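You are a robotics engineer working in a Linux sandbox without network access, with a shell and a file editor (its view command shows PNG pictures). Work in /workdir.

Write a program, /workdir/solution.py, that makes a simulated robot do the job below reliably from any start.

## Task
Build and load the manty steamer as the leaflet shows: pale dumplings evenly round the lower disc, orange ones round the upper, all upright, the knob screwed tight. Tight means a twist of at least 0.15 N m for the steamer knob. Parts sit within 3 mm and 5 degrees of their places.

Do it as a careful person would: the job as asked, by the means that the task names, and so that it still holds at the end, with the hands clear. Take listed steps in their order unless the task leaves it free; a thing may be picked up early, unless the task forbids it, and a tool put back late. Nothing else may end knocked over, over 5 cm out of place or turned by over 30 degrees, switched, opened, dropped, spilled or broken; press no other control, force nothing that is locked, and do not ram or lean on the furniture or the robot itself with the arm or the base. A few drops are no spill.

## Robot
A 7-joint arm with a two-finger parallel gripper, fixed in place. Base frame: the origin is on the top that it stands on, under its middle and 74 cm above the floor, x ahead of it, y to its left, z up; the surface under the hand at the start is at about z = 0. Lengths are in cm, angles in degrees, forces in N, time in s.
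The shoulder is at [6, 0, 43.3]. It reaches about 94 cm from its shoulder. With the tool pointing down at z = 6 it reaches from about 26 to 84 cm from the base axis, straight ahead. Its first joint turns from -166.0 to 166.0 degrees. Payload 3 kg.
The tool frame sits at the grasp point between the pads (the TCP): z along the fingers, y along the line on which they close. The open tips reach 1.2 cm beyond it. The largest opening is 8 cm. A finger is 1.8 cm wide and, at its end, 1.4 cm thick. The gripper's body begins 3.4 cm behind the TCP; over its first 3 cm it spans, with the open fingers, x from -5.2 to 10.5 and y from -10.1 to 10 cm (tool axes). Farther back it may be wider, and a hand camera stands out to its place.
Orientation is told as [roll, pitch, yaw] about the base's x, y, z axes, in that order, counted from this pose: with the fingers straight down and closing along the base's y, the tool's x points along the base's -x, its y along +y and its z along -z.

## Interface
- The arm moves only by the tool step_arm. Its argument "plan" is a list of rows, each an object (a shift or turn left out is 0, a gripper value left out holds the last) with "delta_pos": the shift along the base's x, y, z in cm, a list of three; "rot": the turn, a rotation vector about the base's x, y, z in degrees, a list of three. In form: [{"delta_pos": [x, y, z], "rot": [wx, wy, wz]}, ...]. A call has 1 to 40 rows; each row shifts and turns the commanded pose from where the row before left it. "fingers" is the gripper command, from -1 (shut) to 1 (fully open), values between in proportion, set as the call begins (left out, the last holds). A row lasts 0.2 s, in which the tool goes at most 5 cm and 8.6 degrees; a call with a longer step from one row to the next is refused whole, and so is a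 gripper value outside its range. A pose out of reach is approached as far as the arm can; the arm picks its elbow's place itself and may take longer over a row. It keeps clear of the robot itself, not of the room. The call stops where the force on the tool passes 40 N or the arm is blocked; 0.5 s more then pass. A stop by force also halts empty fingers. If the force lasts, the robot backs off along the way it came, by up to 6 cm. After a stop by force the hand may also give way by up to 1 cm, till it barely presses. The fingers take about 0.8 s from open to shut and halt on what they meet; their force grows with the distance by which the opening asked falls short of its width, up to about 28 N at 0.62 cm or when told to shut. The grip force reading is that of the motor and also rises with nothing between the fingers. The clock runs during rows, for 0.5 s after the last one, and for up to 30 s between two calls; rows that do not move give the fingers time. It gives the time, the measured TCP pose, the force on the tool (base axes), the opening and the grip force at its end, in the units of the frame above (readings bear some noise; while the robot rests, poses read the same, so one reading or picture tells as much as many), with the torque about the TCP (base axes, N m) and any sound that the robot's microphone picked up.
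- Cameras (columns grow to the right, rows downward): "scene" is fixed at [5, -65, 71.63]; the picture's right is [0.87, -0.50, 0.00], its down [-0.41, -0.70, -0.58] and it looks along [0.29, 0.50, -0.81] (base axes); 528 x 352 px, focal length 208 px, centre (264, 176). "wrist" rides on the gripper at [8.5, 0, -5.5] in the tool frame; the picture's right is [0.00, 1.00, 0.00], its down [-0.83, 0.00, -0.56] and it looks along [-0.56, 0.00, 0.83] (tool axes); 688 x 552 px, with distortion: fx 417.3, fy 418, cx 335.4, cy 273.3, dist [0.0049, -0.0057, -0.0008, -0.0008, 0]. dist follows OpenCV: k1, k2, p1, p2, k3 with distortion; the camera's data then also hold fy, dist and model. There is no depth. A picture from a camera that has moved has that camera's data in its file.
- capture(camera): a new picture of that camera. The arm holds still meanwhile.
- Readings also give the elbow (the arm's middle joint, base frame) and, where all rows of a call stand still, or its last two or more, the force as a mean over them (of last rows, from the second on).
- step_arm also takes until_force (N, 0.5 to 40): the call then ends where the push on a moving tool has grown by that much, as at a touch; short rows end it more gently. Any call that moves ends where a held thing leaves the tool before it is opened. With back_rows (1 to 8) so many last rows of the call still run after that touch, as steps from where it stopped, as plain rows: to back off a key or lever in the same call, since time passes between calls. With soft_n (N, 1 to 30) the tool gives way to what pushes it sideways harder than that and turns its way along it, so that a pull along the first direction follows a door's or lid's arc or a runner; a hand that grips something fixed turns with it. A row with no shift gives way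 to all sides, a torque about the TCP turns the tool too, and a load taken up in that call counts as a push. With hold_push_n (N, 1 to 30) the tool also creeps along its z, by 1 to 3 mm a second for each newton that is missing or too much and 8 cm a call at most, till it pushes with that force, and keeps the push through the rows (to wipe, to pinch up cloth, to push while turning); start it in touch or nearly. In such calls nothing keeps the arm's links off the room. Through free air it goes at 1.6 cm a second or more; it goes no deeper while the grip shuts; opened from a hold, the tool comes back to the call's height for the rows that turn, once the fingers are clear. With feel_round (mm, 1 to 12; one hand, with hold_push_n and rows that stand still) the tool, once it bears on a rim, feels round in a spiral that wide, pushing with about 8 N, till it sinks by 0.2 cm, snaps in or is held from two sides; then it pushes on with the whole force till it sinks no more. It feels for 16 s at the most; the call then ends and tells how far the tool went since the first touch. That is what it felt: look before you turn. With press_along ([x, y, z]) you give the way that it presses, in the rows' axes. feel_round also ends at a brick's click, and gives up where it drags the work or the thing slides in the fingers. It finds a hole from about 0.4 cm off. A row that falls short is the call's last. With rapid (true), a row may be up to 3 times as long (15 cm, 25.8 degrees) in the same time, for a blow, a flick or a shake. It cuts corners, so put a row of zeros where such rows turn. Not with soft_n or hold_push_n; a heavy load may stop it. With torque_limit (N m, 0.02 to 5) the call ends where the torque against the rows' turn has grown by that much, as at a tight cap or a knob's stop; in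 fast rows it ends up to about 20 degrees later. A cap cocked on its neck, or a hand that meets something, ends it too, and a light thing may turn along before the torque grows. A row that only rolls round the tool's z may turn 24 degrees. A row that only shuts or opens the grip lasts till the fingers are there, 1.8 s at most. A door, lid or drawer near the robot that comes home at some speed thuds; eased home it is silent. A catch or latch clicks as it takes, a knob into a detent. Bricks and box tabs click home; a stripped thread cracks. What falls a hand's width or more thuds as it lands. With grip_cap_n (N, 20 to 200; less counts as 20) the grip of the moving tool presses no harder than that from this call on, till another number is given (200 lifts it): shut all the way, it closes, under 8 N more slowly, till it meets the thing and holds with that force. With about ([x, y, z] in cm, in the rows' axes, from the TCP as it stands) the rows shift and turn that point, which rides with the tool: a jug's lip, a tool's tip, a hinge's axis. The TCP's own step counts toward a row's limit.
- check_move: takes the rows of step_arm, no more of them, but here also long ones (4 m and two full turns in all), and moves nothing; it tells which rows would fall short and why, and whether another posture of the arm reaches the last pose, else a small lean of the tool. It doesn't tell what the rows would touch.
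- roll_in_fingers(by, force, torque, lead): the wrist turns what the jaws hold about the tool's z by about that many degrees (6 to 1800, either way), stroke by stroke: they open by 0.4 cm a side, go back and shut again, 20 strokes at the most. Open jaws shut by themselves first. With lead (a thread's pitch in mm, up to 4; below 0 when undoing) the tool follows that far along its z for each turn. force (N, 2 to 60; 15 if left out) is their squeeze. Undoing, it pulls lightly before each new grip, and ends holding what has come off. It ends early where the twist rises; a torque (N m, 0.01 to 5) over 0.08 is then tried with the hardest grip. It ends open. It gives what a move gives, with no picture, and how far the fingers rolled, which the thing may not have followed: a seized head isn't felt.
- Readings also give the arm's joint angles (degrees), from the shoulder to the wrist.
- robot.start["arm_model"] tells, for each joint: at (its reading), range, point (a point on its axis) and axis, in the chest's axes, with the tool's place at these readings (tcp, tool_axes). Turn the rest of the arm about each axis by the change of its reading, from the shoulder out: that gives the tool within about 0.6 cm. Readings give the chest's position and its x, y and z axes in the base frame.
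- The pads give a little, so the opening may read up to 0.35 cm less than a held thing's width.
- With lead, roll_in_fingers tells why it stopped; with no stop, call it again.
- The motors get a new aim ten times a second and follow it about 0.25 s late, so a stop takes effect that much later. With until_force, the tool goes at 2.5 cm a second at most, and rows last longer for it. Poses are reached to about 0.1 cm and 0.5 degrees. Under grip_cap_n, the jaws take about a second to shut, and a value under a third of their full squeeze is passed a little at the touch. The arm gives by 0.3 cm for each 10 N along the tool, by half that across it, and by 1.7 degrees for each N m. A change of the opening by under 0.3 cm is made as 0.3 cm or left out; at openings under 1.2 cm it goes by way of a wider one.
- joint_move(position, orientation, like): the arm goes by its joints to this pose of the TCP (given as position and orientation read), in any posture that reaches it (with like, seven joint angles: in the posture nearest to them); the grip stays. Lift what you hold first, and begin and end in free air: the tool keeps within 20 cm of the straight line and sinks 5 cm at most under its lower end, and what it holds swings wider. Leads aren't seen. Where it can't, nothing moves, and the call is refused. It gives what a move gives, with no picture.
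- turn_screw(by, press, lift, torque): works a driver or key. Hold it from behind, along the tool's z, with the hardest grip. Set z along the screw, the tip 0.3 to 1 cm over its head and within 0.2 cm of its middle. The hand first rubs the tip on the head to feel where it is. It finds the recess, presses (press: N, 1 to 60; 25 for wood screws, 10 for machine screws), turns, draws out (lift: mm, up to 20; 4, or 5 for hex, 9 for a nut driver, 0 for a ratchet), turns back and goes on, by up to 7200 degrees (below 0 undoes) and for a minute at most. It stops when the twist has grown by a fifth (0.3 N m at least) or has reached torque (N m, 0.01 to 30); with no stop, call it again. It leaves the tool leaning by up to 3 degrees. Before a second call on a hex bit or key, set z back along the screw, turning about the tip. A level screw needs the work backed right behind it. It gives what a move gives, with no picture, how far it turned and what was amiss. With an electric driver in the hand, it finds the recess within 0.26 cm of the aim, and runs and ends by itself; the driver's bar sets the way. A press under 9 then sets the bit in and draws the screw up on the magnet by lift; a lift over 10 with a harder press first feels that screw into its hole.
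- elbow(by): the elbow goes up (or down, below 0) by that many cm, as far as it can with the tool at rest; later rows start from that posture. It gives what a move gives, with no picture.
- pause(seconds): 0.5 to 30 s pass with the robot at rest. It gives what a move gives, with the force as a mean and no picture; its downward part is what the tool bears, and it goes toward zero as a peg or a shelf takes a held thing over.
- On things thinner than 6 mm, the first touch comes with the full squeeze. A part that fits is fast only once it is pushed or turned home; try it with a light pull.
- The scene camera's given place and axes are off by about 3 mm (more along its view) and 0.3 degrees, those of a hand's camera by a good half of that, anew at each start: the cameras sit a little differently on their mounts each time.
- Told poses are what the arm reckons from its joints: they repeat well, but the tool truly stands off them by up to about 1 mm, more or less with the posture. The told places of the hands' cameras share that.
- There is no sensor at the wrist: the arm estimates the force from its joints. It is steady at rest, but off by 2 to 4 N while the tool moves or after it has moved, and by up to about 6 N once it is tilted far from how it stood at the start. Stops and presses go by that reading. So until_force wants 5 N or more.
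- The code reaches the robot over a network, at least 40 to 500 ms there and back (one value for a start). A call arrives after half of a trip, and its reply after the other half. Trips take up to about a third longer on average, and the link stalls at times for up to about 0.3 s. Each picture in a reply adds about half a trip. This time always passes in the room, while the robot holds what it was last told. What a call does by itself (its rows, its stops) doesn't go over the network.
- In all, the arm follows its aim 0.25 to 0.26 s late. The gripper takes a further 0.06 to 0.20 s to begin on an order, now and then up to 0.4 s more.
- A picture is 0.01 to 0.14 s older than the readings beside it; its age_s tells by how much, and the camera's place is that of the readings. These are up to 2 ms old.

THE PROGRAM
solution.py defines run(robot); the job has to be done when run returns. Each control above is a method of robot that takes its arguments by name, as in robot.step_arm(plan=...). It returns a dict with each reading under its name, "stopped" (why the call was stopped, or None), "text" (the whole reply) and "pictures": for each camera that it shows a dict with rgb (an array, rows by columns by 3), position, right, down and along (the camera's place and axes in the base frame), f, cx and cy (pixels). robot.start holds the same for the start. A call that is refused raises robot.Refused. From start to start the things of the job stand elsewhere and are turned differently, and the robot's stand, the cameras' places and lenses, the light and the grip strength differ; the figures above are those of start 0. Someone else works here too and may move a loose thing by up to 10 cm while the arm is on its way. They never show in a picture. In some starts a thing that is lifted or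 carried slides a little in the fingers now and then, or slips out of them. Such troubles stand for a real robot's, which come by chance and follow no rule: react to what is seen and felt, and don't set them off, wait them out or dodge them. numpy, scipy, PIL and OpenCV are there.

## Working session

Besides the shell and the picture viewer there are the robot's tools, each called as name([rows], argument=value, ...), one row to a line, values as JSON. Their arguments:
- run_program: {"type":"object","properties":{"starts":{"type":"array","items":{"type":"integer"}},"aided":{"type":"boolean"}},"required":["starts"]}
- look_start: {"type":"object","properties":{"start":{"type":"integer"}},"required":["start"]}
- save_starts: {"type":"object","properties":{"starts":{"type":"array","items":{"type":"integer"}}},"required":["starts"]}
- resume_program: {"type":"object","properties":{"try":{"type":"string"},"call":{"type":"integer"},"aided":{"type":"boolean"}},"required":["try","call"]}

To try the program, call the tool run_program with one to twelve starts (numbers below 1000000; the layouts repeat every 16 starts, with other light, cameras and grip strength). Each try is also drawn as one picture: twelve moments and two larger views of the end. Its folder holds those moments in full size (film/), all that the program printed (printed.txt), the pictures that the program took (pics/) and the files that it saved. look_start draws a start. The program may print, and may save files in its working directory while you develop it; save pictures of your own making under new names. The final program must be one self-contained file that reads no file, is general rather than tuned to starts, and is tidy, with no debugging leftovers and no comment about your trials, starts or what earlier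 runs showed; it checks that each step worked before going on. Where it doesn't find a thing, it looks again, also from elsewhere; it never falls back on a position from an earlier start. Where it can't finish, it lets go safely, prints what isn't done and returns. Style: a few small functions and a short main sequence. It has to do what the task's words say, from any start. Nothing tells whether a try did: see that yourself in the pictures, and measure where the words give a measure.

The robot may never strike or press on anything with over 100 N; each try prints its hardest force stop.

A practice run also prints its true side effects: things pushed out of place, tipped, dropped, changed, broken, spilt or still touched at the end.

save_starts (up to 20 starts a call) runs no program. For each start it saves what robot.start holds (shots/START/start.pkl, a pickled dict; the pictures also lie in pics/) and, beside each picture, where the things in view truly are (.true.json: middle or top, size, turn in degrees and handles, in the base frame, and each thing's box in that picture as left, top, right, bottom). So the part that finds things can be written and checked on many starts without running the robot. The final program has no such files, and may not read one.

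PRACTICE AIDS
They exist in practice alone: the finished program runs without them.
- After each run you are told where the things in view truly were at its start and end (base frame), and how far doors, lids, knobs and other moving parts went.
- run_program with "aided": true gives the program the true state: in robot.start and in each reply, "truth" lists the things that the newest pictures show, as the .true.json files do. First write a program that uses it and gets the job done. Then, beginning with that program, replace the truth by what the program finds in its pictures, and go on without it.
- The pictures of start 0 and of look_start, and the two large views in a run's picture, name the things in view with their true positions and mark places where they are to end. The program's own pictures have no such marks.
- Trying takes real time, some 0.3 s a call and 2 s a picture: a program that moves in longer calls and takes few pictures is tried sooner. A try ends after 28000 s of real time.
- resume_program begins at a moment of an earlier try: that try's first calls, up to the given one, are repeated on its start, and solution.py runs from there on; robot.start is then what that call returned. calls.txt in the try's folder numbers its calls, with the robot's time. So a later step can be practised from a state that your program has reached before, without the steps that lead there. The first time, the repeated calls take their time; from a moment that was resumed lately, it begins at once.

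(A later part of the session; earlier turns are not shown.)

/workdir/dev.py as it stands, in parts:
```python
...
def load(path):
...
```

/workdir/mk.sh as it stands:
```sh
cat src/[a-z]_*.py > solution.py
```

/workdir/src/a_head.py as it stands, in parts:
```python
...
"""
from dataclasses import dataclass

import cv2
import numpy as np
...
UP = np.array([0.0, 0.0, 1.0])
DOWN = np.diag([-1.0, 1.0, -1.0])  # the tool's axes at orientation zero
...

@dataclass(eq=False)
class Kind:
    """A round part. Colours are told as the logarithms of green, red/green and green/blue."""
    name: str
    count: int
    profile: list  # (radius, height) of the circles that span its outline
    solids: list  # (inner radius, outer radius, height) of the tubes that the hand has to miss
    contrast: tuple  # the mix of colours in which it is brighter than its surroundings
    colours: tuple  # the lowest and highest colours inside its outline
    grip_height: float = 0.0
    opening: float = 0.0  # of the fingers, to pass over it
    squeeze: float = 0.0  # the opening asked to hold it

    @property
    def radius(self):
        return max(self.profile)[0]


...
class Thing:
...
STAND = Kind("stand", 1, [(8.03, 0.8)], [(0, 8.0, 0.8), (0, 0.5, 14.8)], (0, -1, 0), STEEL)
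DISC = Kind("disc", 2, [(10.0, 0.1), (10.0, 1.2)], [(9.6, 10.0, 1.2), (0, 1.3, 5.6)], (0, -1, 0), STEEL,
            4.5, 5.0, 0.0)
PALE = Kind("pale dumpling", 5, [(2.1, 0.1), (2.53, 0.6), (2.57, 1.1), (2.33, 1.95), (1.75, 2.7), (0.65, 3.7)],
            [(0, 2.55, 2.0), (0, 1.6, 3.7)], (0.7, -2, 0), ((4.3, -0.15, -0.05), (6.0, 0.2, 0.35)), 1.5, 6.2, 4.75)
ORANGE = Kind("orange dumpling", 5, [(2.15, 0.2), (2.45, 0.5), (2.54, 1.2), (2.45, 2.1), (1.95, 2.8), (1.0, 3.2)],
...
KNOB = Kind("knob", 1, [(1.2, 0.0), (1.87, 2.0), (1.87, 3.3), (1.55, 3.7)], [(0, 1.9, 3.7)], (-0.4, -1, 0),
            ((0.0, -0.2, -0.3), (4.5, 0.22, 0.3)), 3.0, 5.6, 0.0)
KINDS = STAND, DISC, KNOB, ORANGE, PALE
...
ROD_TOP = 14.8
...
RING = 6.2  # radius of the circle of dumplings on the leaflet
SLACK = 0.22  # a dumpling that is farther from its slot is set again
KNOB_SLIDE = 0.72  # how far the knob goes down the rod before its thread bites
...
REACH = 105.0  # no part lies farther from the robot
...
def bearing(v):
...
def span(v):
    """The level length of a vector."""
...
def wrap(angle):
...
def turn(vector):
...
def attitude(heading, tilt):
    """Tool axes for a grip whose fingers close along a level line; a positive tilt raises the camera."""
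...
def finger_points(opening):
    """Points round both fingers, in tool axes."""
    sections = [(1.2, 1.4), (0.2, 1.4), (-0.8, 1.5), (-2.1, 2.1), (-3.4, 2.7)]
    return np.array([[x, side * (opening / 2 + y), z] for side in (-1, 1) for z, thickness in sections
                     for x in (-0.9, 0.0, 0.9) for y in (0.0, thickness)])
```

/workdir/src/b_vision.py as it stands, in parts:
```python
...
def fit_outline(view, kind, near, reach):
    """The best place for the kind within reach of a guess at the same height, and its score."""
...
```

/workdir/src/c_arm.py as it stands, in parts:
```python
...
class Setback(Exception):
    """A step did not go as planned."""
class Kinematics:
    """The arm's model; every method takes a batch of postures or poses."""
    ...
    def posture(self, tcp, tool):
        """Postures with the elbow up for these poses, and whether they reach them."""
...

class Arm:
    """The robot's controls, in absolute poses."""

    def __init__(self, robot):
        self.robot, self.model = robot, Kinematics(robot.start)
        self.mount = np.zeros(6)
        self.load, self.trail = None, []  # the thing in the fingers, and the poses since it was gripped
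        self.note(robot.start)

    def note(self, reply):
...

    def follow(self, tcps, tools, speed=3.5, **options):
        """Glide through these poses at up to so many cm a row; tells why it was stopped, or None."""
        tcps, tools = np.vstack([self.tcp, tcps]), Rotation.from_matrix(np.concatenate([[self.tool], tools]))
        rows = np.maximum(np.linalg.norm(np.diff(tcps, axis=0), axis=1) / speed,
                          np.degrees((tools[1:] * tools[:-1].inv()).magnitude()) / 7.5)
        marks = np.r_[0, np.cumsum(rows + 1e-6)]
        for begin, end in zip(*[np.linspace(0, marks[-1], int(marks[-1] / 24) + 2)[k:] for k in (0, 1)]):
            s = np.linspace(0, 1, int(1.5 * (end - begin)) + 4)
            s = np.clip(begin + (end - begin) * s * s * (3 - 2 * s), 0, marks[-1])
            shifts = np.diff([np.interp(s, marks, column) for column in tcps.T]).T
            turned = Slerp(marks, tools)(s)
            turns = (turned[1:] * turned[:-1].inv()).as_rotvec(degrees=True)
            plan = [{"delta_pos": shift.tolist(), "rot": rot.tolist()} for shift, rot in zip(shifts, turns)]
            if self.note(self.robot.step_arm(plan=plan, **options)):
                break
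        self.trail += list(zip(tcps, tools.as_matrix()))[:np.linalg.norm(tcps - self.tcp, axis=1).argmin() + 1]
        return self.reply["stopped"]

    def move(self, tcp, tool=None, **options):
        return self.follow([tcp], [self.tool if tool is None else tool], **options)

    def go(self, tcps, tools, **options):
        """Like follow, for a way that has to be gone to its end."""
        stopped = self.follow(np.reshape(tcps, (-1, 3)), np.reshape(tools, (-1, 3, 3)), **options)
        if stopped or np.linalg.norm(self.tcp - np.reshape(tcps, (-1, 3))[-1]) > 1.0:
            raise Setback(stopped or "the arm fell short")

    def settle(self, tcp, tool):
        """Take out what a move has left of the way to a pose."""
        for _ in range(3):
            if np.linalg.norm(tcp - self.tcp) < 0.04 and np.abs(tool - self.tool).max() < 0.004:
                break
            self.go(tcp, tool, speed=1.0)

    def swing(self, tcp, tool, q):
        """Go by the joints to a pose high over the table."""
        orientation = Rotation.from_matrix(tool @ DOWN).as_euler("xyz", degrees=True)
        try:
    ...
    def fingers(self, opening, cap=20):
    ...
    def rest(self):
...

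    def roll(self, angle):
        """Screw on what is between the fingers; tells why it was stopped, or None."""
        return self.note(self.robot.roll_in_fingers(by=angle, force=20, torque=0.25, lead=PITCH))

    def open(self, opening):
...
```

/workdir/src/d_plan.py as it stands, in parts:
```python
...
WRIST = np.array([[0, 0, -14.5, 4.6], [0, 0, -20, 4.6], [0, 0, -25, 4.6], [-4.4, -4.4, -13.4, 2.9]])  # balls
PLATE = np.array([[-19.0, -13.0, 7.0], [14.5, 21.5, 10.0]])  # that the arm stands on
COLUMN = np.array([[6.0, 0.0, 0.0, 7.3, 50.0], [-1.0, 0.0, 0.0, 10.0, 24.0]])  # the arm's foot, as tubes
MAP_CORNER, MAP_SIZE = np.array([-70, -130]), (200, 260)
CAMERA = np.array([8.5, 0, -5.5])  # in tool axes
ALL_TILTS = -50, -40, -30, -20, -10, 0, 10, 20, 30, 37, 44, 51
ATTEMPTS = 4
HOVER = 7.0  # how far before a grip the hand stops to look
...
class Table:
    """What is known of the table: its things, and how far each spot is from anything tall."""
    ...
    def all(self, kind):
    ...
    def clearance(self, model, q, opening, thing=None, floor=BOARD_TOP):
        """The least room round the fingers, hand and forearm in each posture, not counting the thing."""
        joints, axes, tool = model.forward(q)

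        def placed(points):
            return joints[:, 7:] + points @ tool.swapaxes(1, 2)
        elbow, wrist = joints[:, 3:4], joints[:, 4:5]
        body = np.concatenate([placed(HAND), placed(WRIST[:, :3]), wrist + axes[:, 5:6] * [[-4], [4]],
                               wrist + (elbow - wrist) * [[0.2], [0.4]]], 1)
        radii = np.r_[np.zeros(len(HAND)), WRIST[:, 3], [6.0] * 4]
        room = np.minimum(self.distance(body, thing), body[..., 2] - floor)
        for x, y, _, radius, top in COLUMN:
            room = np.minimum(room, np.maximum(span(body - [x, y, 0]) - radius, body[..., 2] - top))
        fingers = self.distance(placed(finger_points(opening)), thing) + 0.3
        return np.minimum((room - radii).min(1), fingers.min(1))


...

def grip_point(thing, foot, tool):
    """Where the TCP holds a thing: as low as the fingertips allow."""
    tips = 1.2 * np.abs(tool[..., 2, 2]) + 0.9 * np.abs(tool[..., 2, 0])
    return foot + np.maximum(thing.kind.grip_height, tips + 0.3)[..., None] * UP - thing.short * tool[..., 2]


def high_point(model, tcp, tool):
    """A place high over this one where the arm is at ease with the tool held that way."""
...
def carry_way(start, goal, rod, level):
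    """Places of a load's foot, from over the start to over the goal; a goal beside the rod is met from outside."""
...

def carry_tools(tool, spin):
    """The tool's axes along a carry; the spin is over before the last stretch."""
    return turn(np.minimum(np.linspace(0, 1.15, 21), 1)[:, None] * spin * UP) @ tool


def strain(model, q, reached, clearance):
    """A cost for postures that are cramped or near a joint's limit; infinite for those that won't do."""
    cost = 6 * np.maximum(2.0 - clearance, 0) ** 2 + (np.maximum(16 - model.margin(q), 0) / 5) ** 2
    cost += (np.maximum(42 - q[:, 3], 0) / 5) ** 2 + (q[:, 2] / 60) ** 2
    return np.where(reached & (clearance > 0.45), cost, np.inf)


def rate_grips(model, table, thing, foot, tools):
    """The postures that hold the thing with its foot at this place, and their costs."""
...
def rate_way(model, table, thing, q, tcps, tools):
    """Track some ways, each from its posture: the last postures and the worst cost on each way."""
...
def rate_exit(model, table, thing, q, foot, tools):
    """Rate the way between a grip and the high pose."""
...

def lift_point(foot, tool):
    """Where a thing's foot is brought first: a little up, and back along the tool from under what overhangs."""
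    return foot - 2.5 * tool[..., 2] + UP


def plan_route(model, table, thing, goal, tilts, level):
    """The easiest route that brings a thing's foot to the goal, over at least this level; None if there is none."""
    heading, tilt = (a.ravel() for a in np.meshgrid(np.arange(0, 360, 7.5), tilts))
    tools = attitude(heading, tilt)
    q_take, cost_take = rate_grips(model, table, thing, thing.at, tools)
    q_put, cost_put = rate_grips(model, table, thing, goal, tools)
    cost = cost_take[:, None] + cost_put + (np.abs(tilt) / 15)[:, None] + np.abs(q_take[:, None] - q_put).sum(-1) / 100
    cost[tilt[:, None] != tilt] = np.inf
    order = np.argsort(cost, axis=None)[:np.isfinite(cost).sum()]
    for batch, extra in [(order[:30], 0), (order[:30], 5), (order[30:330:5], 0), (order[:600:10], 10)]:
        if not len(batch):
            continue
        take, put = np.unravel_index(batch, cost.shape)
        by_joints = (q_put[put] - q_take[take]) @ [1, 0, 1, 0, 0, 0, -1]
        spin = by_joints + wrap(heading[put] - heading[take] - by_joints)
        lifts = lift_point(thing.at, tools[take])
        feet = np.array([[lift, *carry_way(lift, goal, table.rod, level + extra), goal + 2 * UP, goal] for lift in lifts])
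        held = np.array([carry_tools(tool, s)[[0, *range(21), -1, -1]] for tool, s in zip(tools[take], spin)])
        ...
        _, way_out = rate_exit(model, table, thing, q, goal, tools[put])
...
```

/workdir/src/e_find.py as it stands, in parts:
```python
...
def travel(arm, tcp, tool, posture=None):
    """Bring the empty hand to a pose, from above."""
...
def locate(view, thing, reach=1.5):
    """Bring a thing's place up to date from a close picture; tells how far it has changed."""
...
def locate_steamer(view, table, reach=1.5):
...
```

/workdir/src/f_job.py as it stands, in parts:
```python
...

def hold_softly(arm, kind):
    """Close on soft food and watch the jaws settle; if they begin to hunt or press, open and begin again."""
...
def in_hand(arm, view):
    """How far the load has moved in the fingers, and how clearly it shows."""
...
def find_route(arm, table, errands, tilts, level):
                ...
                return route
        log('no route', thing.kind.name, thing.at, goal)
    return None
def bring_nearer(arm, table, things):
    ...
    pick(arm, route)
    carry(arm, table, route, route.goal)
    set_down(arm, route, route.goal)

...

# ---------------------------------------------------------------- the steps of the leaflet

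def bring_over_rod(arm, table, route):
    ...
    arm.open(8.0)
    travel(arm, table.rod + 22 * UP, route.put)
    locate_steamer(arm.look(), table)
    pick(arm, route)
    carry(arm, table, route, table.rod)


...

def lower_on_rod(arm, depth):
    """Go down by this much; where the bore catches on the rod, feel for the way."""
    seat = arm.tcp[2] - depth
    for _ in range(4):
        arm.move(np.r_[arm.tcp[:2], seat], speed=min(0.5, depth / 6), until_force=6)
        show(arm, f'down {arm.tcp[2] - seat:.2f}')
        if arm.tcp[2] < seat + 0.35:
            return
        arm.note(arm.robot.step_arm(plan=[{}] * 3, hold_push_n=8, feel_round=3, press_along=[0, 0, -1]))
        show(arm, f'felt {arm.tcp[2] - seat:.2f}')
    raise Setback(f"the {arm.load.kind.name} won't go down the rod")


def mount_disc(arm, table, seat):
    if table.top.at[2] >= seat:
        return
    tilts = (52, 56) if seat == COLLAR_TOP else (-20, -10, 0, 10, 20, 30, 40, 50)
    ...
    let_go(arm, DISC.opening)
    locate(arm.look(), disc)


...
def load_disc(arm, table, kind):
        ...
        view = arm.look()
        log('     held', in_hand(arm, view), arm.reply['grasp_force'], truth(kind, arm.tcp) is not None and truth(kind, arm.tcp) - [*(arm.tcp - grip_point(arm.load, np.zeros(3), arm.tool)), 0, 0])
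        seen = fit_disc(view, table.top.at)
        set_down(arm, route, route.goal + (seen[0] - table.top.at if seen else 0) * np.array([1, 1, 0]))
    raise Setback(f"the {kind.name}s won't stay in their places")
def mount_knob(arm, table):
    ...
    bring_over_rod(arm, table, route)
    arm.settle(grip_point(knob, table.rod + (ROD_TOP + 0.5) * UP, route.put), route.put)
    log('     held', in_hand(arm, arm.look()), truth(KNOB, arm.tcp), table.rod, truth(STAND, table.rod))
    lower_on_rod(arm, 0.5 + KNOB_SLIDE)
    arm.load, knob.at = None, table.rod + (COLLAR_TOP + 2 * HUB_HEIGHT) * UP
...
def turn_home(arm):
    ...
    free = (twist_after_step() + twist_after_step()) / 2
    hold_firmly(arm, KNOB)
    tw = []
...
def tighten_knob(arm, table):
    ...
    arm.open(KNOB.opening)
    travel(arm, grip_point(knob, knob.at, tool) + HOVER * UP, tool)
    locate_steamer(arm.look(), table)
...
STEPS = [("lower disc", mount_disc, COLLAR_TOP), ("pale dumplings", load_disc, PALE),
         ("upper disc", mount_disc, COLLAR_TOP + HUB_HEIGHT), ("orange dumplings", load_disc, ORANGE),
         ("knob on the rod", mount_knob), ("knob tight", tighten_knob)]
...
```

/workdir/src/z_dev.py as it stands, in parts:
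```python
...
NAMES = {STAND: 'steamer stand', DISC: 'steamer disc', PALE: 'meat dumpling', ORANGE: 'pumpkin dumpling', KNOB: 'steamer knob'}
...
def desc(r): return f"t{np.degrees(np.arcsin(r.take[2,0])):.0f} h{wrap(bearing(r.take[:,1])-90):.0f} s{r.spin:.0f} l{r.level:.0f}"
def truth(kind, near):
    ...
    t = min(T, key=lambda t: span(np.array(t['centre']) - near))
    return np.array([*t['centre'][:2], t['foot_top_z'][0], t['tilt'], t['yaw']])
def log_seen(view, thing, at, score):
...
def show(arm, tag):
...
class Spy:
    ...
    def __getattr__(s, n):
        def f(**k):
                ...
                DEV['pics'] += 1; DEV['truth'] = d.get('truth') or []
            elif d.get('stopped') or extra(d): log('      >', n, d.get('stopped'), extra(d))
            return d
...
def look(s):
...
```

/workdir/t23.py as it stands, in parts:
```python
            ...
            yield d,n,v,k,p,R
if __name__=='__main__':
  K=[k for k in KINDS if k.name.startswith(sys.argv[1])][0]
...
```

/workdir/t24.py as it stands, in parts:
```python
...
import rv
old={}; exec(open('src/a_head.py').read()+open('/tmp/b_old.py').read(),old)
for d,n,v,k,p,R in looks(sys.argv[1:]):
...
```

```bash
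cd /workdir && cp -r src src_022 && python - <<'EOF'
import re
def sub(path, old, new, count=1):
    s = open(path).read()
    assert old in s, (path, old)
    open(path, 'w').write(s.replace(old, new, count))

# head
sub('src/a_head.py', "from dataclasses import dataclass\n", "from dataclasses import dataclass\nfrom itertools import islice\n")
sub('src/a_head.py', "    squeeze: float = 0.0  # the opening asked to hold it\n", "    soft: bool = False\n")
sub('src/a_head.py', "4.5, 5.0, 0.0)", "4.5, 5.0)")
sub('src/a_head.py', "1.5, 6.2, 4.75)", "1.5, 6.2, True)", 2)
sub('src/a_head.py', "3.0, 5.6, 0.0)", "3.0, 5.6)")
sub('src/a_head.py', "for x in (-0.9, 0.0, 0.9) for y in (0.0, thickness)])", "for x in (-0.9, 0.0, 0.9) for y in np.linspace(0, thickness, 4)])")
sub('src/a_head.py', "SLACK = 0.22", "BRIM = 5.33  # the opening at which the fingers stand just off a dumpling\nSLACK = 0.22")

# arm
s = open('src/c_arm.py').read()
a, b = s.index("    def follow(self"), s.index("    def settle(self")
s = s[:a] + '''    def follow(self, tcps, tools, speed=3.5, **options):
        """Glide through these poses at up to so many cm a row; tells how many of them it has left behind."""
        way = np.vstack([self.tcp, tcps])
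        turns = Rotation.from_matrix(np.concatenate([[self.tool], tools]))
        rows = np.maximum(np.linalg.norm(np.diff(way, axis=0), axis=1) / speed,
                          np.degrees((turns[1:] * turns[:-1].inv()).magnitude()) / 7.5)
        marks = np.r_[0, np.cumsum(rows + 1e-6)]
        for begin, end in zip(*[np.linspace(0, marks[-1], int(marks[-1] / 24) + 2)[k:] for k in (0, 1)]):
            s = np.linspace(0, 1, int(1.5 * (end - begin)) + 4)
            s = np.clip(begin + (end - begin) * s * s * (3 - 2 * s), 0, marks[-1])
            plan = rows_through(np.transpose([np.interp(s, marks, column) for column in way.T]), Slerp(marks, turns)(s))
            if self.note(self.robot.step_arm(plan=plan, **options)):
                break
        behind = (np.linalg.norm(way - self.tcp, axis=1) + 5 * (turns * Rotation.from_matrix(self.tool.T)).magnitude()).argmin()
        self.trail += list(zip(way, turns.as_matrix()))[:behind + 1]
        return behind

    def move(self, tcp, **options):
        self.follow([tcp], [self.tool], **options)

    def go(self, tcps, tools, **options):
        """Like follow, for a way that has to be gone to its end. A lightly held load may pass for lost."""
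        tcps, tools = np.reshape(tcps, (-1, 3)), np.reshape(tools, (-1, 3, 3))
        for _ in range(8):
            behind = min(self.follow(tcps, tools, **options), len(tcps) - 1)
            stopped = self.reply["stopped"]
            if not (stopped and "left the tool" in stopped and self.holds()):
                break
            tcps, tools = tcps[behind:], tools[behind:]
        if stopped or np.linalg.norm(self.tcp - tcps[-1]) > 1.0:
            raise Setback(stopped or "the arm fell short")

    def can_go(self, tcps, tools):
        plan = rows_through(np.vstack([self.tcp, tcps]), Rotation.from_matrix(np.concatenate([[self.tool], tools])))
        return "fall short" not in self.robot.check_move(plan=plan)["text"]

''' + s[b:]
s = s.replace('''class Arm:''', '''def rows_through(tcps, turns):
    rots = (turns[1:] * turns[:-1].inv()).as_rotvec(degrees=True)
    return [{"delta_pos": shift.tolist(), "rot": rot.tolist()} for shift, rot in zip(np.diff(tcps, axis=0), rots)]


class Arm:''')
s = s.replace('''    def roll(self''', '''    def holds(self):
        """Whether the load is between the fingers."""
        if self.load and self.load.kind.soft:
            grip = np.mean([self.rest()["grasp_force"] for _ in range(6)])
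            log('     holds', grip, self.opening)
            return grip > 0.22
        return bool(self.load) and self.rest()["gripper_width"] > 2.0

    def roll(self''')
open('src/c_arm.py', 'w').write(s)

# plan
sub('src/d_plan.py', "PLATE = np.array([[-19.0, -13.0, 7.0], [14.5, 21.5, 10.0]])", "PLATE = np.array([[-18.7, -12.7, 7.3], [14.2, 21.2, 9.7]])")
sub('src/d_plan.py', "COLUMN = np.array([[6.0, 0.0, 0.0, 7.3, 50.0], [-1.0, 0.0, 0.0, 10.0, 24.0]])  # the arm's foot, as tubes",
    "COLUMN = np.array([[6.0, 0.0, 8.5, 50.0], [-1.0, 0.0, 10.0, 24.0]])  # the arm's foot: x, y, radius and top")
sub('src/d_plan.py', "for x, y, _, radius, top in COLUMN:", "for x, y, radius, top in COLUMN:")
sub('src/d_plan.py', "        return np.minimum((room - radii).min(1), fingers.min(1))",
    "        camera = span(placed(CAMERA[None]) - model.shoulder) - 11.5  # the robot keeps it well off itself\n        return np.hstack([room - radii, fingers, camera]).min(1)")
sub('src/d_plan.py', "ATTEMPTS = 4", "ATTEMPTS = 6")
s = open('src/d_plan.py').read()
a = s.index("def plan_route(")
s = s[:a] + '''def load_way(thing, goal, rod, level, tool, spin):
    """The poses of the hand from the lift of a thing to the level over its goal."""
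    lift = thing.at - 2.5 * tool[:, 2] + UP  # back along the tool, from under what overhangs
    feet = np.vstack([lift, carry_way(lift, goal, rod, level)])
    tools = turn(np.clip(np.linspace(-0.05, 1.15, len(feet)), 0, 1)[:, None] * spin * UP) @ tool
    return grip_point(thing, feet, tools), tools


def plan_routes(model, table, thing, goal, tilts, level):
    """Routes that bring a thing's foot to the goal, over at least this level, the easiest first."""
    heading, tilt = (a.ravel() for a in np.meshgrid(np.arange(0, 360, 7.5), tilts))
    tools = attitude(heading, tilt)
    q_take, cost_take = rate_grips(model, table, thing, thing.at, tools)
    q_put, cost_put = rate_grips(model, table, thing, goal, tools)
    cost = cost_take[:, None] + cost_put + (np.abs(tilt) / 15)[:, None] + np.abs(q_take[:, None] - q_put).sum(-1) / 100
    cost[tilt[:, None] != tilt] = np.inf
    order = np.argsort(cost, axis=None)[:np.isfinite(cost).sum()]
    for batch, extra in [(order[:30], 0), (order[:30], 5), (order[30:330:5], 0), (order[:600:10], 10)]:
        if not len(batch):
            continue
        take, put = np.unravel_index(batch, cost.shape)
        by_joints = (q_put[put] - q_take[take]) @ [1, 0, 1, 0, 0, 0, -1]
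        spins = by_joints + wrap(heading[put] - heading[take] - by_joints)
        tcps, held = map(np.array, zip(*[load_way(thing, goal, table.rod, level + extra, tool, spin)
                                         for tool, spin in zip(tools[take], spins)]))
        postures, way_in = rate_exit(model, table, thing, q_take[take], thing.at, tools[take])
        q, carrying = rate_way(model, table, thing, q_take[take], tcps, held)
        descent = grip_point(thing, goal + [2 * UP, 0 * UP], held[:, -2:])
        q, lowering = rate_way(model, table, thing, q, descent, held[:, -2:])
        _, way_out = rate_exit(model, table, thing, q, goal, tools[put])
        total = cost[take, put] + way_in + np.maximum(carrying, lowering) + way_out
        for i in np.argsort(total)[:np.isfinite(total).sum()][:9:4]:
            yield Route(thing, goal, tcps[i], held[i], postures[i], total[i])
'''
a, b = s.index("def lift_point("), s.index("def load_way(")
s = s[:a] + s[b:]
a, b = s.index("def carry_tools("), s.index("def strain(")
s = s[:a] + s[b:]
a, b = s.index("@dataclass\nclass Route"), s.index("def grip_point(")
s = s[:a] + '''@dataclass
class Route:
    """A way to take a thing and bring it over its goal, as poses of the hand."""
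    thing: Thing
    goal: np.ndarray
    tcps: np.ndarray
    tools: np.ndarray
    posture: np.ndarray  # at the high pose before the grip
    cost: float


''' + s[b:]
open('src/d_plan.py', 'w').write(s)

s = open('src/f_job.py').read()
a, b = s.index("def hold_softly("), s.index("# ---------------------------------------------------------------- the steps")
s = s[:a] + '''def hold_softly(arm):
    """Close on a dumpling from just outside it in two of the jaws' least steps; longer ones make them press."""
    for opening in (BRIM, BRIM + 0.5) * 3 + (BRIM,):
        arm.fingers(opening)
        if abs(arm.opening - BRIM) < 0.08:
            break
    jaw = [arm.opening]
    for _ in range(2):
        before = arm.opening
        for less in (0.21, 0.27):
            arm.fingers(before - less)
            for _ in range(2):
                jaw.append((arm.opening, arm.reply['grasp_force']))
                if arm.reply["grasp_force"] > 4.5 or arm.opening < before - 0.5:
                    arm.open(PALE.opening)
                    log('     JAW EVENT', *jaw)
                    raise Setback("the fingers began to press")
                arm.rest()
            if arm.opening < before - 0.12:
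                break
    log('     jaw', *jaw)


def hold_firmly(arm):
    arm.fingers(0, cap=200)
    arm.rest()


def hover_point(thing, foot, tool):
    return grip_point(thing, foot, tool) - HOVER * tool[:, 2]


def pick(arm, route):
    thing, tool = route.thing, route.tools[0]
    arm.open(thing.kind.opening)
    travel(arm, hover_point(thing, thing.at, tool), tool, route.posture)
    change = locate(arm.look(), thing)
    if span(change) > 1.0:
        raise Setback(f"the {thing.kind.name} has been moved")
    grip = grip_point(thing, thing.at, tool)
    arm.go(grip - 4 * tool[:, 2], tool)
    arm.go(grip, tool, speed=1.0, until_force=8)
    arm.settle(grip, tool)
    (hold_softly if thing.kind.soft else hold_firmly)(arm)
    arm.load, arm.trail = thing, []
    arm.go(route.tcps[0] + change, tool, speed=1.5)
    if not arm.holds():
        raise Setback(f"the {thing.kind.name} didn't come along")


def carry(arm, route):
    arm.go(route.tcps[1:], route.tools[1:])
    if not arm.holds():
        raise Setback(f"the {route.thing.kind.name} has slipped out of the fingers")


def let_go(arm, opening):
    """Open the fingers and back off along them."""
    arm.open(opening)
    arm.load = None
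    arm.go(arm.tcp - HOVER * arm.tool[:, 2], arm.tool, speed=2.0)


def set_down(arm, goal):
    thing, tool = arm.load, arm.tool
    grip = grip_point(thing, goal, tool)
    arm.go(grip + 0.6 * UP, tool, speed=1.0)
    arm.settle(grip, tool)
    thing.at = goal
    let_go(arm, thing.kind.opening)


def clear_hand(arm):
    """After a setback: take a load back the way it came, let go and withdraw."""
    way = arm.trail[::-1]
    for _ in range(8):
        if not way or not arm.holds():
            break
        way = way[arm.follow(*map(np.array, zip(*way)), speed=1.0, until_force=10):]
    if arm.tcp[2] < ROD_TOP + 5:
        arm.open(max(arm.opening, arm.load.kind.opening if arm.load else 5.0))
        arm.move(arm.tcp - HOVER * arm.tool[:, 2], speed=2.0)
    arm.load = None
    arm.move(high_point(arm.model, arm.tcp, arm.tool))


def in_reach(arm, route):
    """Take the empty hand to where the route begins, and ask the robot whether it can go the whole of it."""
    thing, take, put = route.thing, route.tools[0], route.tools[-1]
    hover = hover_point(thing, thing.at, take)
    travel(arm, high_point(arm.model, hover, take), take, route.posture)
    return arm.can_go([hover, grip_point(thing, thing.at, take), *route.tcps, grip_point(thing, route.goal, put),
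                       hover_point(thing, route.goal, put)], [take, take, *route.tools, put, put])


def find_route(arm, table, errands, tilts, level):
    """A route for the first of these pairs of a thing and its goal that has one; None if none has."""
    for thing, goal in errands:
        for thing.short in (0.0, 0.4, 0.8)[:3 if tilts is ALL_TILTS else 1]:
            for route in islice(plan_routes(arm.model, table, thing, goal, tilts, level), 6):
                if in_reach(arm, route):
                    log('route', thing.kind.name, thing.at, goal, desc(route), thing.short)
                    return route
                log('NOT IN REACH', thing.kind.name, thing.at, goal, desc(route), thing.short)
        log('no route', thing.kind.name, thing.at, goal)
    return None


def bring_nearer(arm, table, things):
    """Set one of these things, which lie awkwardly, on a free part of the table, where it can be gripped afresh."""
    places = sorted(table.vacant, key=lambda place: abs(span(place - arm.model.shoulder) - 50))
    errands = [(thing, place) for thing in things for place in places
               if min(span(place - other.at) - other.kind.radius for other in table.things) > thing.kind.radius + 1]
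    route = find_route(arm, table, errands, ALL_TILTS, 6.0)
    if route is None:
        raise Setback(f"there is no way to bring the {things[0].kind.name}")
    pick(arm, route)
    carry(arm, route)
    set_down(arm, route.goal)


def choose_route(arm, table, errands, tilts, level):
    """Like find_route, but a thing is first brought nearer where there is none."""
    for _ in range(2):
        route = find_route(arm, table, errands, tilts, level)
        if route:
            return route
        bring_nearer(arm, table, [thing for thing, _ in errands])
    raise Setback(f"there is no way to bring the {errands[0][0].kind.name}")


''' + s[b:]
s = s.replace("travel(arm, table.rod + 22 * UP, route.put)", "travel(arm, table.rod + 22 * UP, route.tools[-1])")
s = s.replace("    carry(arm, table, route, table.rod)\n", "    carry(arm, route)\n")
a, b = s.index("def lower_on_rod("), s.index("def mount_disc(")
s = s[:a] + '''def lower_on_rod(arm, depth):
    """Go down by this much from just over the rod; where the bore catches on its end, feel for the way."""
    top = arm.tcp[2]
    for _ in range(6):
        before = arm.tcp[2]
        arm.move(np.r_[arm.tcp[:2], top - depth], speed=min(0.5, depth / 6), until_force=8)
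        show(arm, f'down {arm.tcp[2] - top + depth:.2f}')
        if arm.tcp[2] < top - depth + 0.3:
            return
        if arm.tcp[2] > max(before - 0.15, top - 0.9):
            arm.note(arm.robot.step_arm(plan=[{}] * 3, hold_push_n=8, feel_round=3, press_along=[0, 0, -1]))
            show(arm, f'felt {arm.tcp[2] - top + depth:.2f}')
    raise Setback(f"the {arm.load.kind.name} won't go down the rod")


''' + s[b:]
s = s.replace("    locate(arm.look(), disc)\n", "    locate_steamer(arm.look(), table)\n")
s = s.replace("        carry(arm, table, route, route.goal)\n", "        carry(arm, route)\n")
s = s.replace("""        log('     held', in_hand(arm, view), arm.reply['grasp_force'], truth(kind, arm.tcp) is not None and truth(kind, arm.tcp) - [*(arm.tcp - grip_point(arm.load, np.zeros(3), arm.tool)), 0, 0])
""", "        log_held(arm, view)\n")
s = s.replace("set_down(arm, route, route.goal + (seen", "set_down(arm, route.goal + (seen")
s = s.replace("arm.settle(grip_point(knob, table.rod + (ROD_TOP + 0.5) * UP, route.put), route.put)", "arm.settle(grip_point(knob, table.rod + (ROD_TOP + 0.5) * UP, arm.tool), route.tools[-1])")
s = s.replace("    log('     held', in_hand(arm, arm.look()), truth(KNOB, arm.tcp), table.rod, truth(STAND, table.rod))\n", "    log_held(arm, arm.look()); log('     rod', table.rod, truth(STAND, table.rod))\n")
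s = s.replace("hold_firmly(arm, KNOB)", "hold_firmly(arm)")
s = s.replace("travel(arm, grip_point(knob, knob.at, tool) + HOVER * UP, tool)", "travel(arm, hover_point(knob, knob.at, tool), tool)")
open('src/f_job.py', 'w').write(s)

s = open('src/z_dev.py').read()
s = re.sub(r"def desc\(r\).*\n", '''def desc(r): return f"t{np.degrees(np.arcsin(r.tools[0][2,0])):.0f} h{wrap(bearing(r.tools[0][:,1])-90):.0f}>{wrap(bearing(r.tools[-1][:,1])-90):.0f} l{r.tcps[-1][2]:.0f} c{r.cost:.0f}"
def log_held(arm, view):
    foot = arm.tcp - grip_point(arm.load, np.zeros(3), arm.tool); t = truth(arm.load.kind, arm.tcp)
    at, score = fit_outline(view, arm.load.kind, foot, 1.0)
    log('     held', at - foot, score, None if t is None else t - [*foot, 0, 0])
''', s)
s = s.replace("elif d.get('stopped') or extra(d):", "elif n == 'check_move':\n                if 'every' not in d['text']: log('      >', d['text'][:150])\n            elif d.get('stopped') or extra(d):")
open('src/z_dev.py', 'w').write(s)
EOF
grep -n "squeeze\|route\.put\|route\.take\|lift_point\|carry_tools" src/*.py
cat > dry.py <<'EOF'
import pickle, glob, time, sys, json
exec(''.join(open(f).read() for f in sorted(glob.glob('src/[a-z]_*.py'))))
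N = {v: k for k, v in NAMES.items()}
OUT = []
def log(*a):
    if a[0] == 'route': OUT.append(f"{a[1][:2]}{'*' if a[3][2] == 0 else ''}:{a[4].replace(' ', '')}{'/%s' % a[5] if a[5] else ''}")
    if a[0] == 'no route': OUT.append(f"NO-{a[1][:2]}")
class FakeArm:
    def __init__(s, d): s.model = Kinematics(d); s.tcp = np.zeros(3); s.tool = DOWN; s.load = None
    def __getattr__(s, n): return lambda *a, **k: None
def nothing(*a, **k): return None
view_from_above = locate_steamer = locate = carry = lower_on_rod = let_go = travel = fit_disc = log_held = nothing
def in_reach(arm, route): return True
def pick(arm, route): arm.load = route.thing
def set_down(arm, goal): arm.load.at = goal
def line_up_disc(arm, over): return over
def layout(s):
    d = pickle.load(open(f'shots/{s % 16}/start.pkl', 'rb'))
    things = json.load(open(f'shots/{s % 16}/pics/000_scene.true.json'))['things']
    T = Table(); T.things = [Thing(N[t['name']], np.array([*t['centre'][:2], t['foot_top_z'][0]])) for t in things if t['name'] in N]
    return d, T
if __name__ == '__main__':
    for s in map(int, sys.argv[1:]):
        d, T = layout(s); arm = FakeArm(d); t0 = time.time(); OUT.clear()
        T.phase = bearing(T.rod - arm.model.shoulder)
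        try:
            for _, step, *details in STEPS[:-1]: step(arm, T, *details)
        except Setback as e: OUT.append(f'FAIL {e}')
        print(s, len(T.things), ' '.join(OUT), f'{time.time() - t0:.0f}s', flush=True)
EOF
(OMP_NUM_THREADS=1 python dry.py 0 1 2 3 4 5 6 7 > d1.txt 2>&1 & OMP_NUM_THREADS=1 python dry.py 8 9 10 11 12 13 14 15 > d2.txt 2>&1; wait); cat d1.txt d2.txt
```

```text
0 14 di:t56h-67>-112l20c11 pa:t-10h82>15l8c6 pa:t-10h-150>-60l8c13 pa:t-10h-150>-135l8c18 pa:t-20h142>90l8c10 pa:t37h-52>-22l8c20 di:t50h-142>-105l20c8 or:t10h-15>-22l12c4 or:t10h-75>-98l12c7 or:t0h-15>52l12c9 or:t-10h-60>-52l12c12 or:t30h128>-165l12c25 kn:t0h82>105l19c1 12s
1 14 di:t56h-67>-98l20c11 pa:t-10h90>15l8c7 pa:t-10h-150>-60l8c13 pa:t-20h120>98l8c10 pa:t37h30>45l8c12 pa:t37h-45>-15l8c24 di:t50h-150>-105l20c8 or:t10h-38>-15l12c5 or:t10h-60>60l12c11 or:t10h-105>-98l12c9 or:t20h98>128l12c14 or:t-20h-8>15l12c20 kn:t0h68>82l19c2 12s
2 14 di:t56h-22>-60l20c11 pa:t-20h158>68l8c7 pa:t37h30>165l8c13 pa:t37h-15>-38l8c12 pa:t37h45>98l8c17 NO-pa NO-pa FAIL there is no way to bring the pale dumpling 13s
3 14 di:t56h-15>-60l20c11 pa:t-10h165>60l8c7 pa:t-10h-60>-15l8c14 pa:t37h45>-38l8c12 pa:t37h60>90l8c13 pa:t-30h-165>-150l8c32 di:t50h-112>-60l20c9 or:t10h15>30l12c5 or:t10h105>105l12c11 or:t30h-135>-52l12c10 or:t20h142>172l12c13 or:t-20h30>60l12c20 kn:t0h105>120l19c6 12s
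4 14 di:t56h-8>-45l20c11 pa:t-10h135>60l8c7 pa:t-10h-60>-15l8c17 pa:t37h-30>-38l8c10 pa:t37h90>90l8c12 pa:t37h0>30l8c23 di:t50h-105>-53l20c8 or:t10h15>30l12c5 or:t10h158>105l12c11 or:t0h-8>-45l12c10 or:t10h135>172l12c10 or:t-10h22>60l12c17 kn:t0h142>165l19c2 12s
5 14 di:t56h-60>-105l20c11 pa:t-10h112>15l8c6 pa:t-10h-142>-60l8c15 pa:t37h-60>-82l8c11 pa:t37h22>45l8c10 pa:t-30h165>158l8c31 di:t50h-142>-105l20c8 or:t10h-30>-23l12c5 or:t0h-68>53l12c11 or:t20h-172>-98l12c9 or:t-20h-60>-52l12c16 or:t30h135>-165l12c28 kn:t0h45>68l19c1 11s
6 14 di:t56h-75>-105l20c11 pa:t-10h75>15l8c6 pa:t-10h-98>-60l8c11 pa:t-10h-158>-135l8c16 pa:t-10h142>90l8c9 pa:t-20h135>158l8c19 di:t50h-150>-105l20c8 or:t10h-38>-23l12c4 or:t10h-98>-98l12c7 or:t0h-15>52l12c10 or:t20h105>128l12c11 or:t30h120>-165l12c23 kn:t0h-75>-53l19c1 12s
7 14 di:t56h-83>-52l20c12 pa:t-10h-172>105l8c9 pa:t-10h0>-112l8c10 pa:t0h90>150l12c34 pa:t-10h135>30l13c21 pa:t-10h-158>172l8c11 di:t50h-15>22l20c6 or:t37h-60>-142l12c15 or:t37h-75>128l12c20 or:t20h-60>-75l12c10 or:t37h-128>60l12c13 or:t37h-60>-8l12c21 NO-kn kn*:t30h82>30l14c12 kn:t0h-8>30l19c6 14s
8 14 di:t56h-67>-105l20c11 pa:t-10h75>15l8c6 pa:t-10h-158>-60l8c13 pa:t-10h128>90l8c8 pa:t37h53>45l8c12 pa:t37h-45>-22l8c22 di:t50h-165>-105l20c9 or:t10h-30>-23l12c5 or:t0h-68>53l12c10 or:t20h-172>-98l12c8 or:t10h98>128l12c8 or:t-20h-68>15l12c20 kn:t0h-98>-75l19c1 12s
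9 14 di:t56h-15>-52l20c11 pa:t-10h165>68l8c7 pa:t-10h-135>-8l8c14 pa:t-20h-135>142l8c11 pa:t37h60>98l8c14 pa:t-30h-165>-150l8c28 di:t50h-112>-60l20c9 or:t10h8>30l12c4 or:t10h-15>105l12c10 or:t10h-52>-45l12c8 or:t10h142>-180l12c13 or:t-10h22>68l12c17 kn:t0h-30>-8l19c1 12s
10 14 di:t56h-30>-23l20c11 pa:t0h-38>-113l12c44 pa:t44h112>150l13c23 pa:t-10h120>-90l8c12 pa:t-20h-172>135l8c8 pa:t-10h-105>-158l8c11 di:t50h30>60l20c7 or:t37h-22>-112l12c22 or:t44h-142>150l12c34 or:t20h-15>90l17c13 or:t37h-75>-45l12c11 or:t37h-22>22l12c21 NO-kn NO-kn NO-kn FAIL there is no way to bring the knob 18s
11 14 di:t56h-75>-105l20c11 pa:t-10h68>15l8c6 pa:t-10h-105>-60l8c13 pa:t-10h105>90l8c8 pa:t37h53>45l8c13 pa:t-20h135>158l8c21 di:t50h-128>-98l20c7 or:t10h-30>-23l12c5 or:t0h8>53l12c11 or:t20h-165>-98l12c8 or:t10h120>128l12c8 or:t20h142>-165l12c20 kn:t0h-112>-82l19c1 12s
12 14 di:t56h-67>-97l20c11 pa:t-10h75>15l8c6 pa:t-10h-120>-60l8c12 pa:t-10h105>90l8c9 pa:t37h30>45l8c12 pa:t-20h150>158l8c21 di:t50h-135>-105l20c7 or:t10h-8>-22l12c5 or:t0h-45>53l12c10 or:t20h-158>-98l12c8 or:t10h98>128l12c7 or:t30h128>-165l12c26 kn:t0h38>53l19c1 12s
13 14 di:t56h-75>-105l20c11 pa:t-10h75>15l8c6 pa:t-10h-128>-60l8c12 pa:t-10h105>90l8c9 pa:t37h30>45l8c14 pa:t-20h142>157l8c22 di:t50h-165>-105l20c9 or:t10h-45>-22l12c5 or:t0h-8>53l12c11 or:t20h-172>-98l12c9 or:t-30h-45>-53l17c26 or:t37h135>-165l12c28/0.4 kn:t0h-60>-45l19c1 12s
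14 14 di:t56h-15>-60l20c11 pa:t-20h158>68l8c7 pa:t-10h-52>-8l8c19 pa:t-30h-150>142l8c14 pa:t37h60>90l8c14 NO-pa pa*:t44h-15>0l8c36/0.4 pa:t-10h-120>-150l8c10 di:t50h-105>-53l20c8 or:t10h38>30l12c4 or:t10h-8>105l12c8 or:t10h-105>-45l12c8 or:t10h150>-180l12c10 or:t30h172>-112l12c27 kn:t0h-15>7l19c1 18s
15 14 di:t56h-22>-52l20c11 pa:t-10h-30>-8l8c9 pa:t-10h-180>68l8c7 pa:t-20h165>142l8c8 pa:t37h75>90l8c13 pa:t37h8>30l8c20 di:t50h128>105l20c7 or:t10h15>30l12c4 or:t0h53>105l12c9 or:t-10h60>135l12c8 or:t-10h-15>60l12c12 or:t20h142>172l12c22 kn:t0h-45>-22l19c1 12s
```

```bash
cd /workdir && cat > t28.py <<'EOF'
from dry import *
import dry
def study(s, kind, near, upto):
    d, T = layout(s); arm = FakeArm(d); T.phase = bearing(T.rod - arm.model.shoulder); model = arm.model
    try:
        for _, step, *details in STEPS[:upto]: step(arm, T, *details)
    except Setback as e: print(e)
    thing = min(T.all(kind), key=lambda t: span(t.at - near)); print(thing.at, T.vacant)
    heading, tilt = (a.ravel() for a in np.meshgrid(np.arange(0, 360, 7.5), np.arange(-50, 70, 5)))
    tools = attitude(heading, tilt)
    for thing.short in (0, .4, .8):
        q, ok = model.posture(grip_point(thing, thing.at, tools), tools)
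        c = T.clearance(model, q, kind.opening, thing); c[~ok] = -9
        for i in np.argsort(-c)[:6]:
            _, w = rate_exit(model, T, thing, q[i:i+1], thing.at, tools[i:i+1])
            print(thing.short, heading[i], tilt[i], c[i].round(2), np.int32(q[i]), w)
study(2, PALE, np.array([18, 0, 0]), 2)
study(10, KNOB, np.array([18, 0, 0]), 4)
study(10, KNOB, np.array([18, 0, 0]), 0)
EOF
OMP_NUM_THREADS=1 python t28.py
```

```text
there is no way to bring the pale dumpling
[18.1 -0.1  1.2] [array([24. , 28.4,  0. ])]
0 165.0 -35 0.58 [ -16   38    4  167   -5    8 -170] [4.89]
0 180.0 -35 0.58 [  -4   37    0  167  -13    9 -170] [4.44]
0 195.0 -35 0.58 [   8   38   -6  167  -21    9 -170] [4.48]
0 187.5 -35 0.58 [   2   37   -3  167  -17    9 -170] [4.4]
0 172.5 -35 0.58 [ -10   38    1  167   -9    9 -170] [4.61]
0 165.0 -30 0.46 [ -14   38    3  170   -6    0 -169] [inf]
0.4 180.0 -35 0.9 [  -4   36    0  167  -13   10 -170] [4.47]
0.4 187.5 -35 0.9 [   1   36   -3  167  -17   10 -170] [4.4]
0.4 165.0 -35 0.9 [ -16   37    4  168   -5    9 -170] [4.92]
0.4 172.5 -35 0.9 [ -10   36    2  167   -9   10 -170] [4.64]
0.4 195.0 -35 0.9 [   7   37   -5  167  -21   10 -170] [4.47]
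0.4 165.0 -30 0.65 [ -14   37    3  170   -6    1 -169] [inf]
0.8 172.5 -35 1.23 [ -10   35    2  167   -9   11 -171] [4.65]
0.8 195.0 -35 1.23 [   7   35   -5  167  -21   11 -170] [4.46]
0.8 165.0 -35 1.23 [ -16   36    4  168   -5   10 -171] [4.93]
0.8 180.0 -35 1.23 [  -4   35    0  167  -13   11 -170] [4.48]
0.8 187.5 -35 1.23 [   1   35   -2  167  -17   11 -170] [4.42]
0.8 165.0 -30 0.85 [ -14   36    3  171   -6    2 -170] [inf]
[17.7  9.5  0. ] [array([41.5, 39.9,  0. ]), array([ 46.5, -13.7,   0. ])]
0 75.0 40 0.0 [ 63  38 -10 162 -22  19   1] [inf]
0 82.5 40 0.0 [ 69  38 -13 162 -27  18   2] [inf]
0 97.5 40 0.0 [ 81  40 -19 163 -38  14   5] [inf]
0 90.0 40 0.0 [ 75  39 -16 162 -32  16   3] [inf]
0 232.5 -35 0.0 [  43   36   -3  163  -20   15 -171] [inf]
0 240.0 -35 0.0 [  48   36   -6  163  -24   14 -171] [inf]
0.4 97.5 35 0.0 [ 84  40 -23 165 -38   7   4] [inf]
0.4 90.0 35 0.0 [ 77  38 -19 165 -33   9   2] [inf]
0.4 90.0 30 0.0 [ 80  40 -23 168 -29   0  -1] [inf]
0.4 82.5 30 0.0 [ 74  38 -19 168 -24   2  -1] [inf]
0.4 75.0 30 0.0 [ 67  37 -15 167 -20   4  -1] [inf]
0.4 345.0 35 0.0 [ -2  39  21 165  35   8  -3] [inf]
0.8 345.0 35 0.02 [ -1  38  21 165  36   9  -4] [inf]
0.8 90.0 30 0.0 [ 80  39 -23 168 -30   1   0] [inf]
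0.8 75.0 30 0.0 [ 67  36 -15 168 -21   5  -1] [inf]
0.8 82.5 30 0.0 [ 73  37 -19 168 -25   3   0] [inf]
0.8 157.5 -40 0.0 [ -13   40   22  165   24   12 -174] [inf]
0.8 225.0 -40 0.0 [  36   35    1  160  -13   24 -172] [inf]
[17.7  9.5  0. ] []
0 352.5 40 1.69 [  6  38  14 162  29  17  -2] [1.21]
0 345.0 45 1.52 [  2  40  14 160  33  23  -4] [0.36]
0 0.0 40 1.38 [ 11  38  12 162  24  18  -1] [0.85]
0 352.5 45 1.35 [  7  39  11 159  27  24  -2] [2.9]
0 180.0 -30 1.26 [   5   39   15  168    7    1 -168] [inf]
0 352.5 35 1.24 [  3  39  18 165  29   9  -1] [3.34]
0.4 352.5 40 1.83 [  6  37  14 162  29  18  -3] [1.14]
0.4 345.0 45 1.8 [  2  39  13 160  33  24  -4] [0.32]
0.4 0.0 40 1.56 [ 12  37  11 162  24  19  -1] [0.84]
0.4 187.5 -30 1.46 [  11   37   12  168    4    4 -168] [inf]
0.4 345.0 40 1.44 [  1  38  17 163  35  17  -4] [1.62]
0.4 180.0 -30 1.43 [   5   38   15  168    8    2 -168] [inf]
0.8 345.0 45 2.07 [  3  38  13 160  33  25  -4] [0.29]
0.8 352.5 40 1.98 [  7  36  13 162  30  19  -3] [1.08]
0.8 187.5 -30 1.77 [  11   36   12  168    4    5 -169] [inf]
0.8 0.0 40 1.74 [ 12  36  11 162  24  20  -2] [0.83]
0.8 345.0 40 1.69 [  1  37  16 163  36  18  -4] [1.54]
0.8 180.0 -30 1.61 [   5   36   15  168    8    3 -168] [inf]
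```

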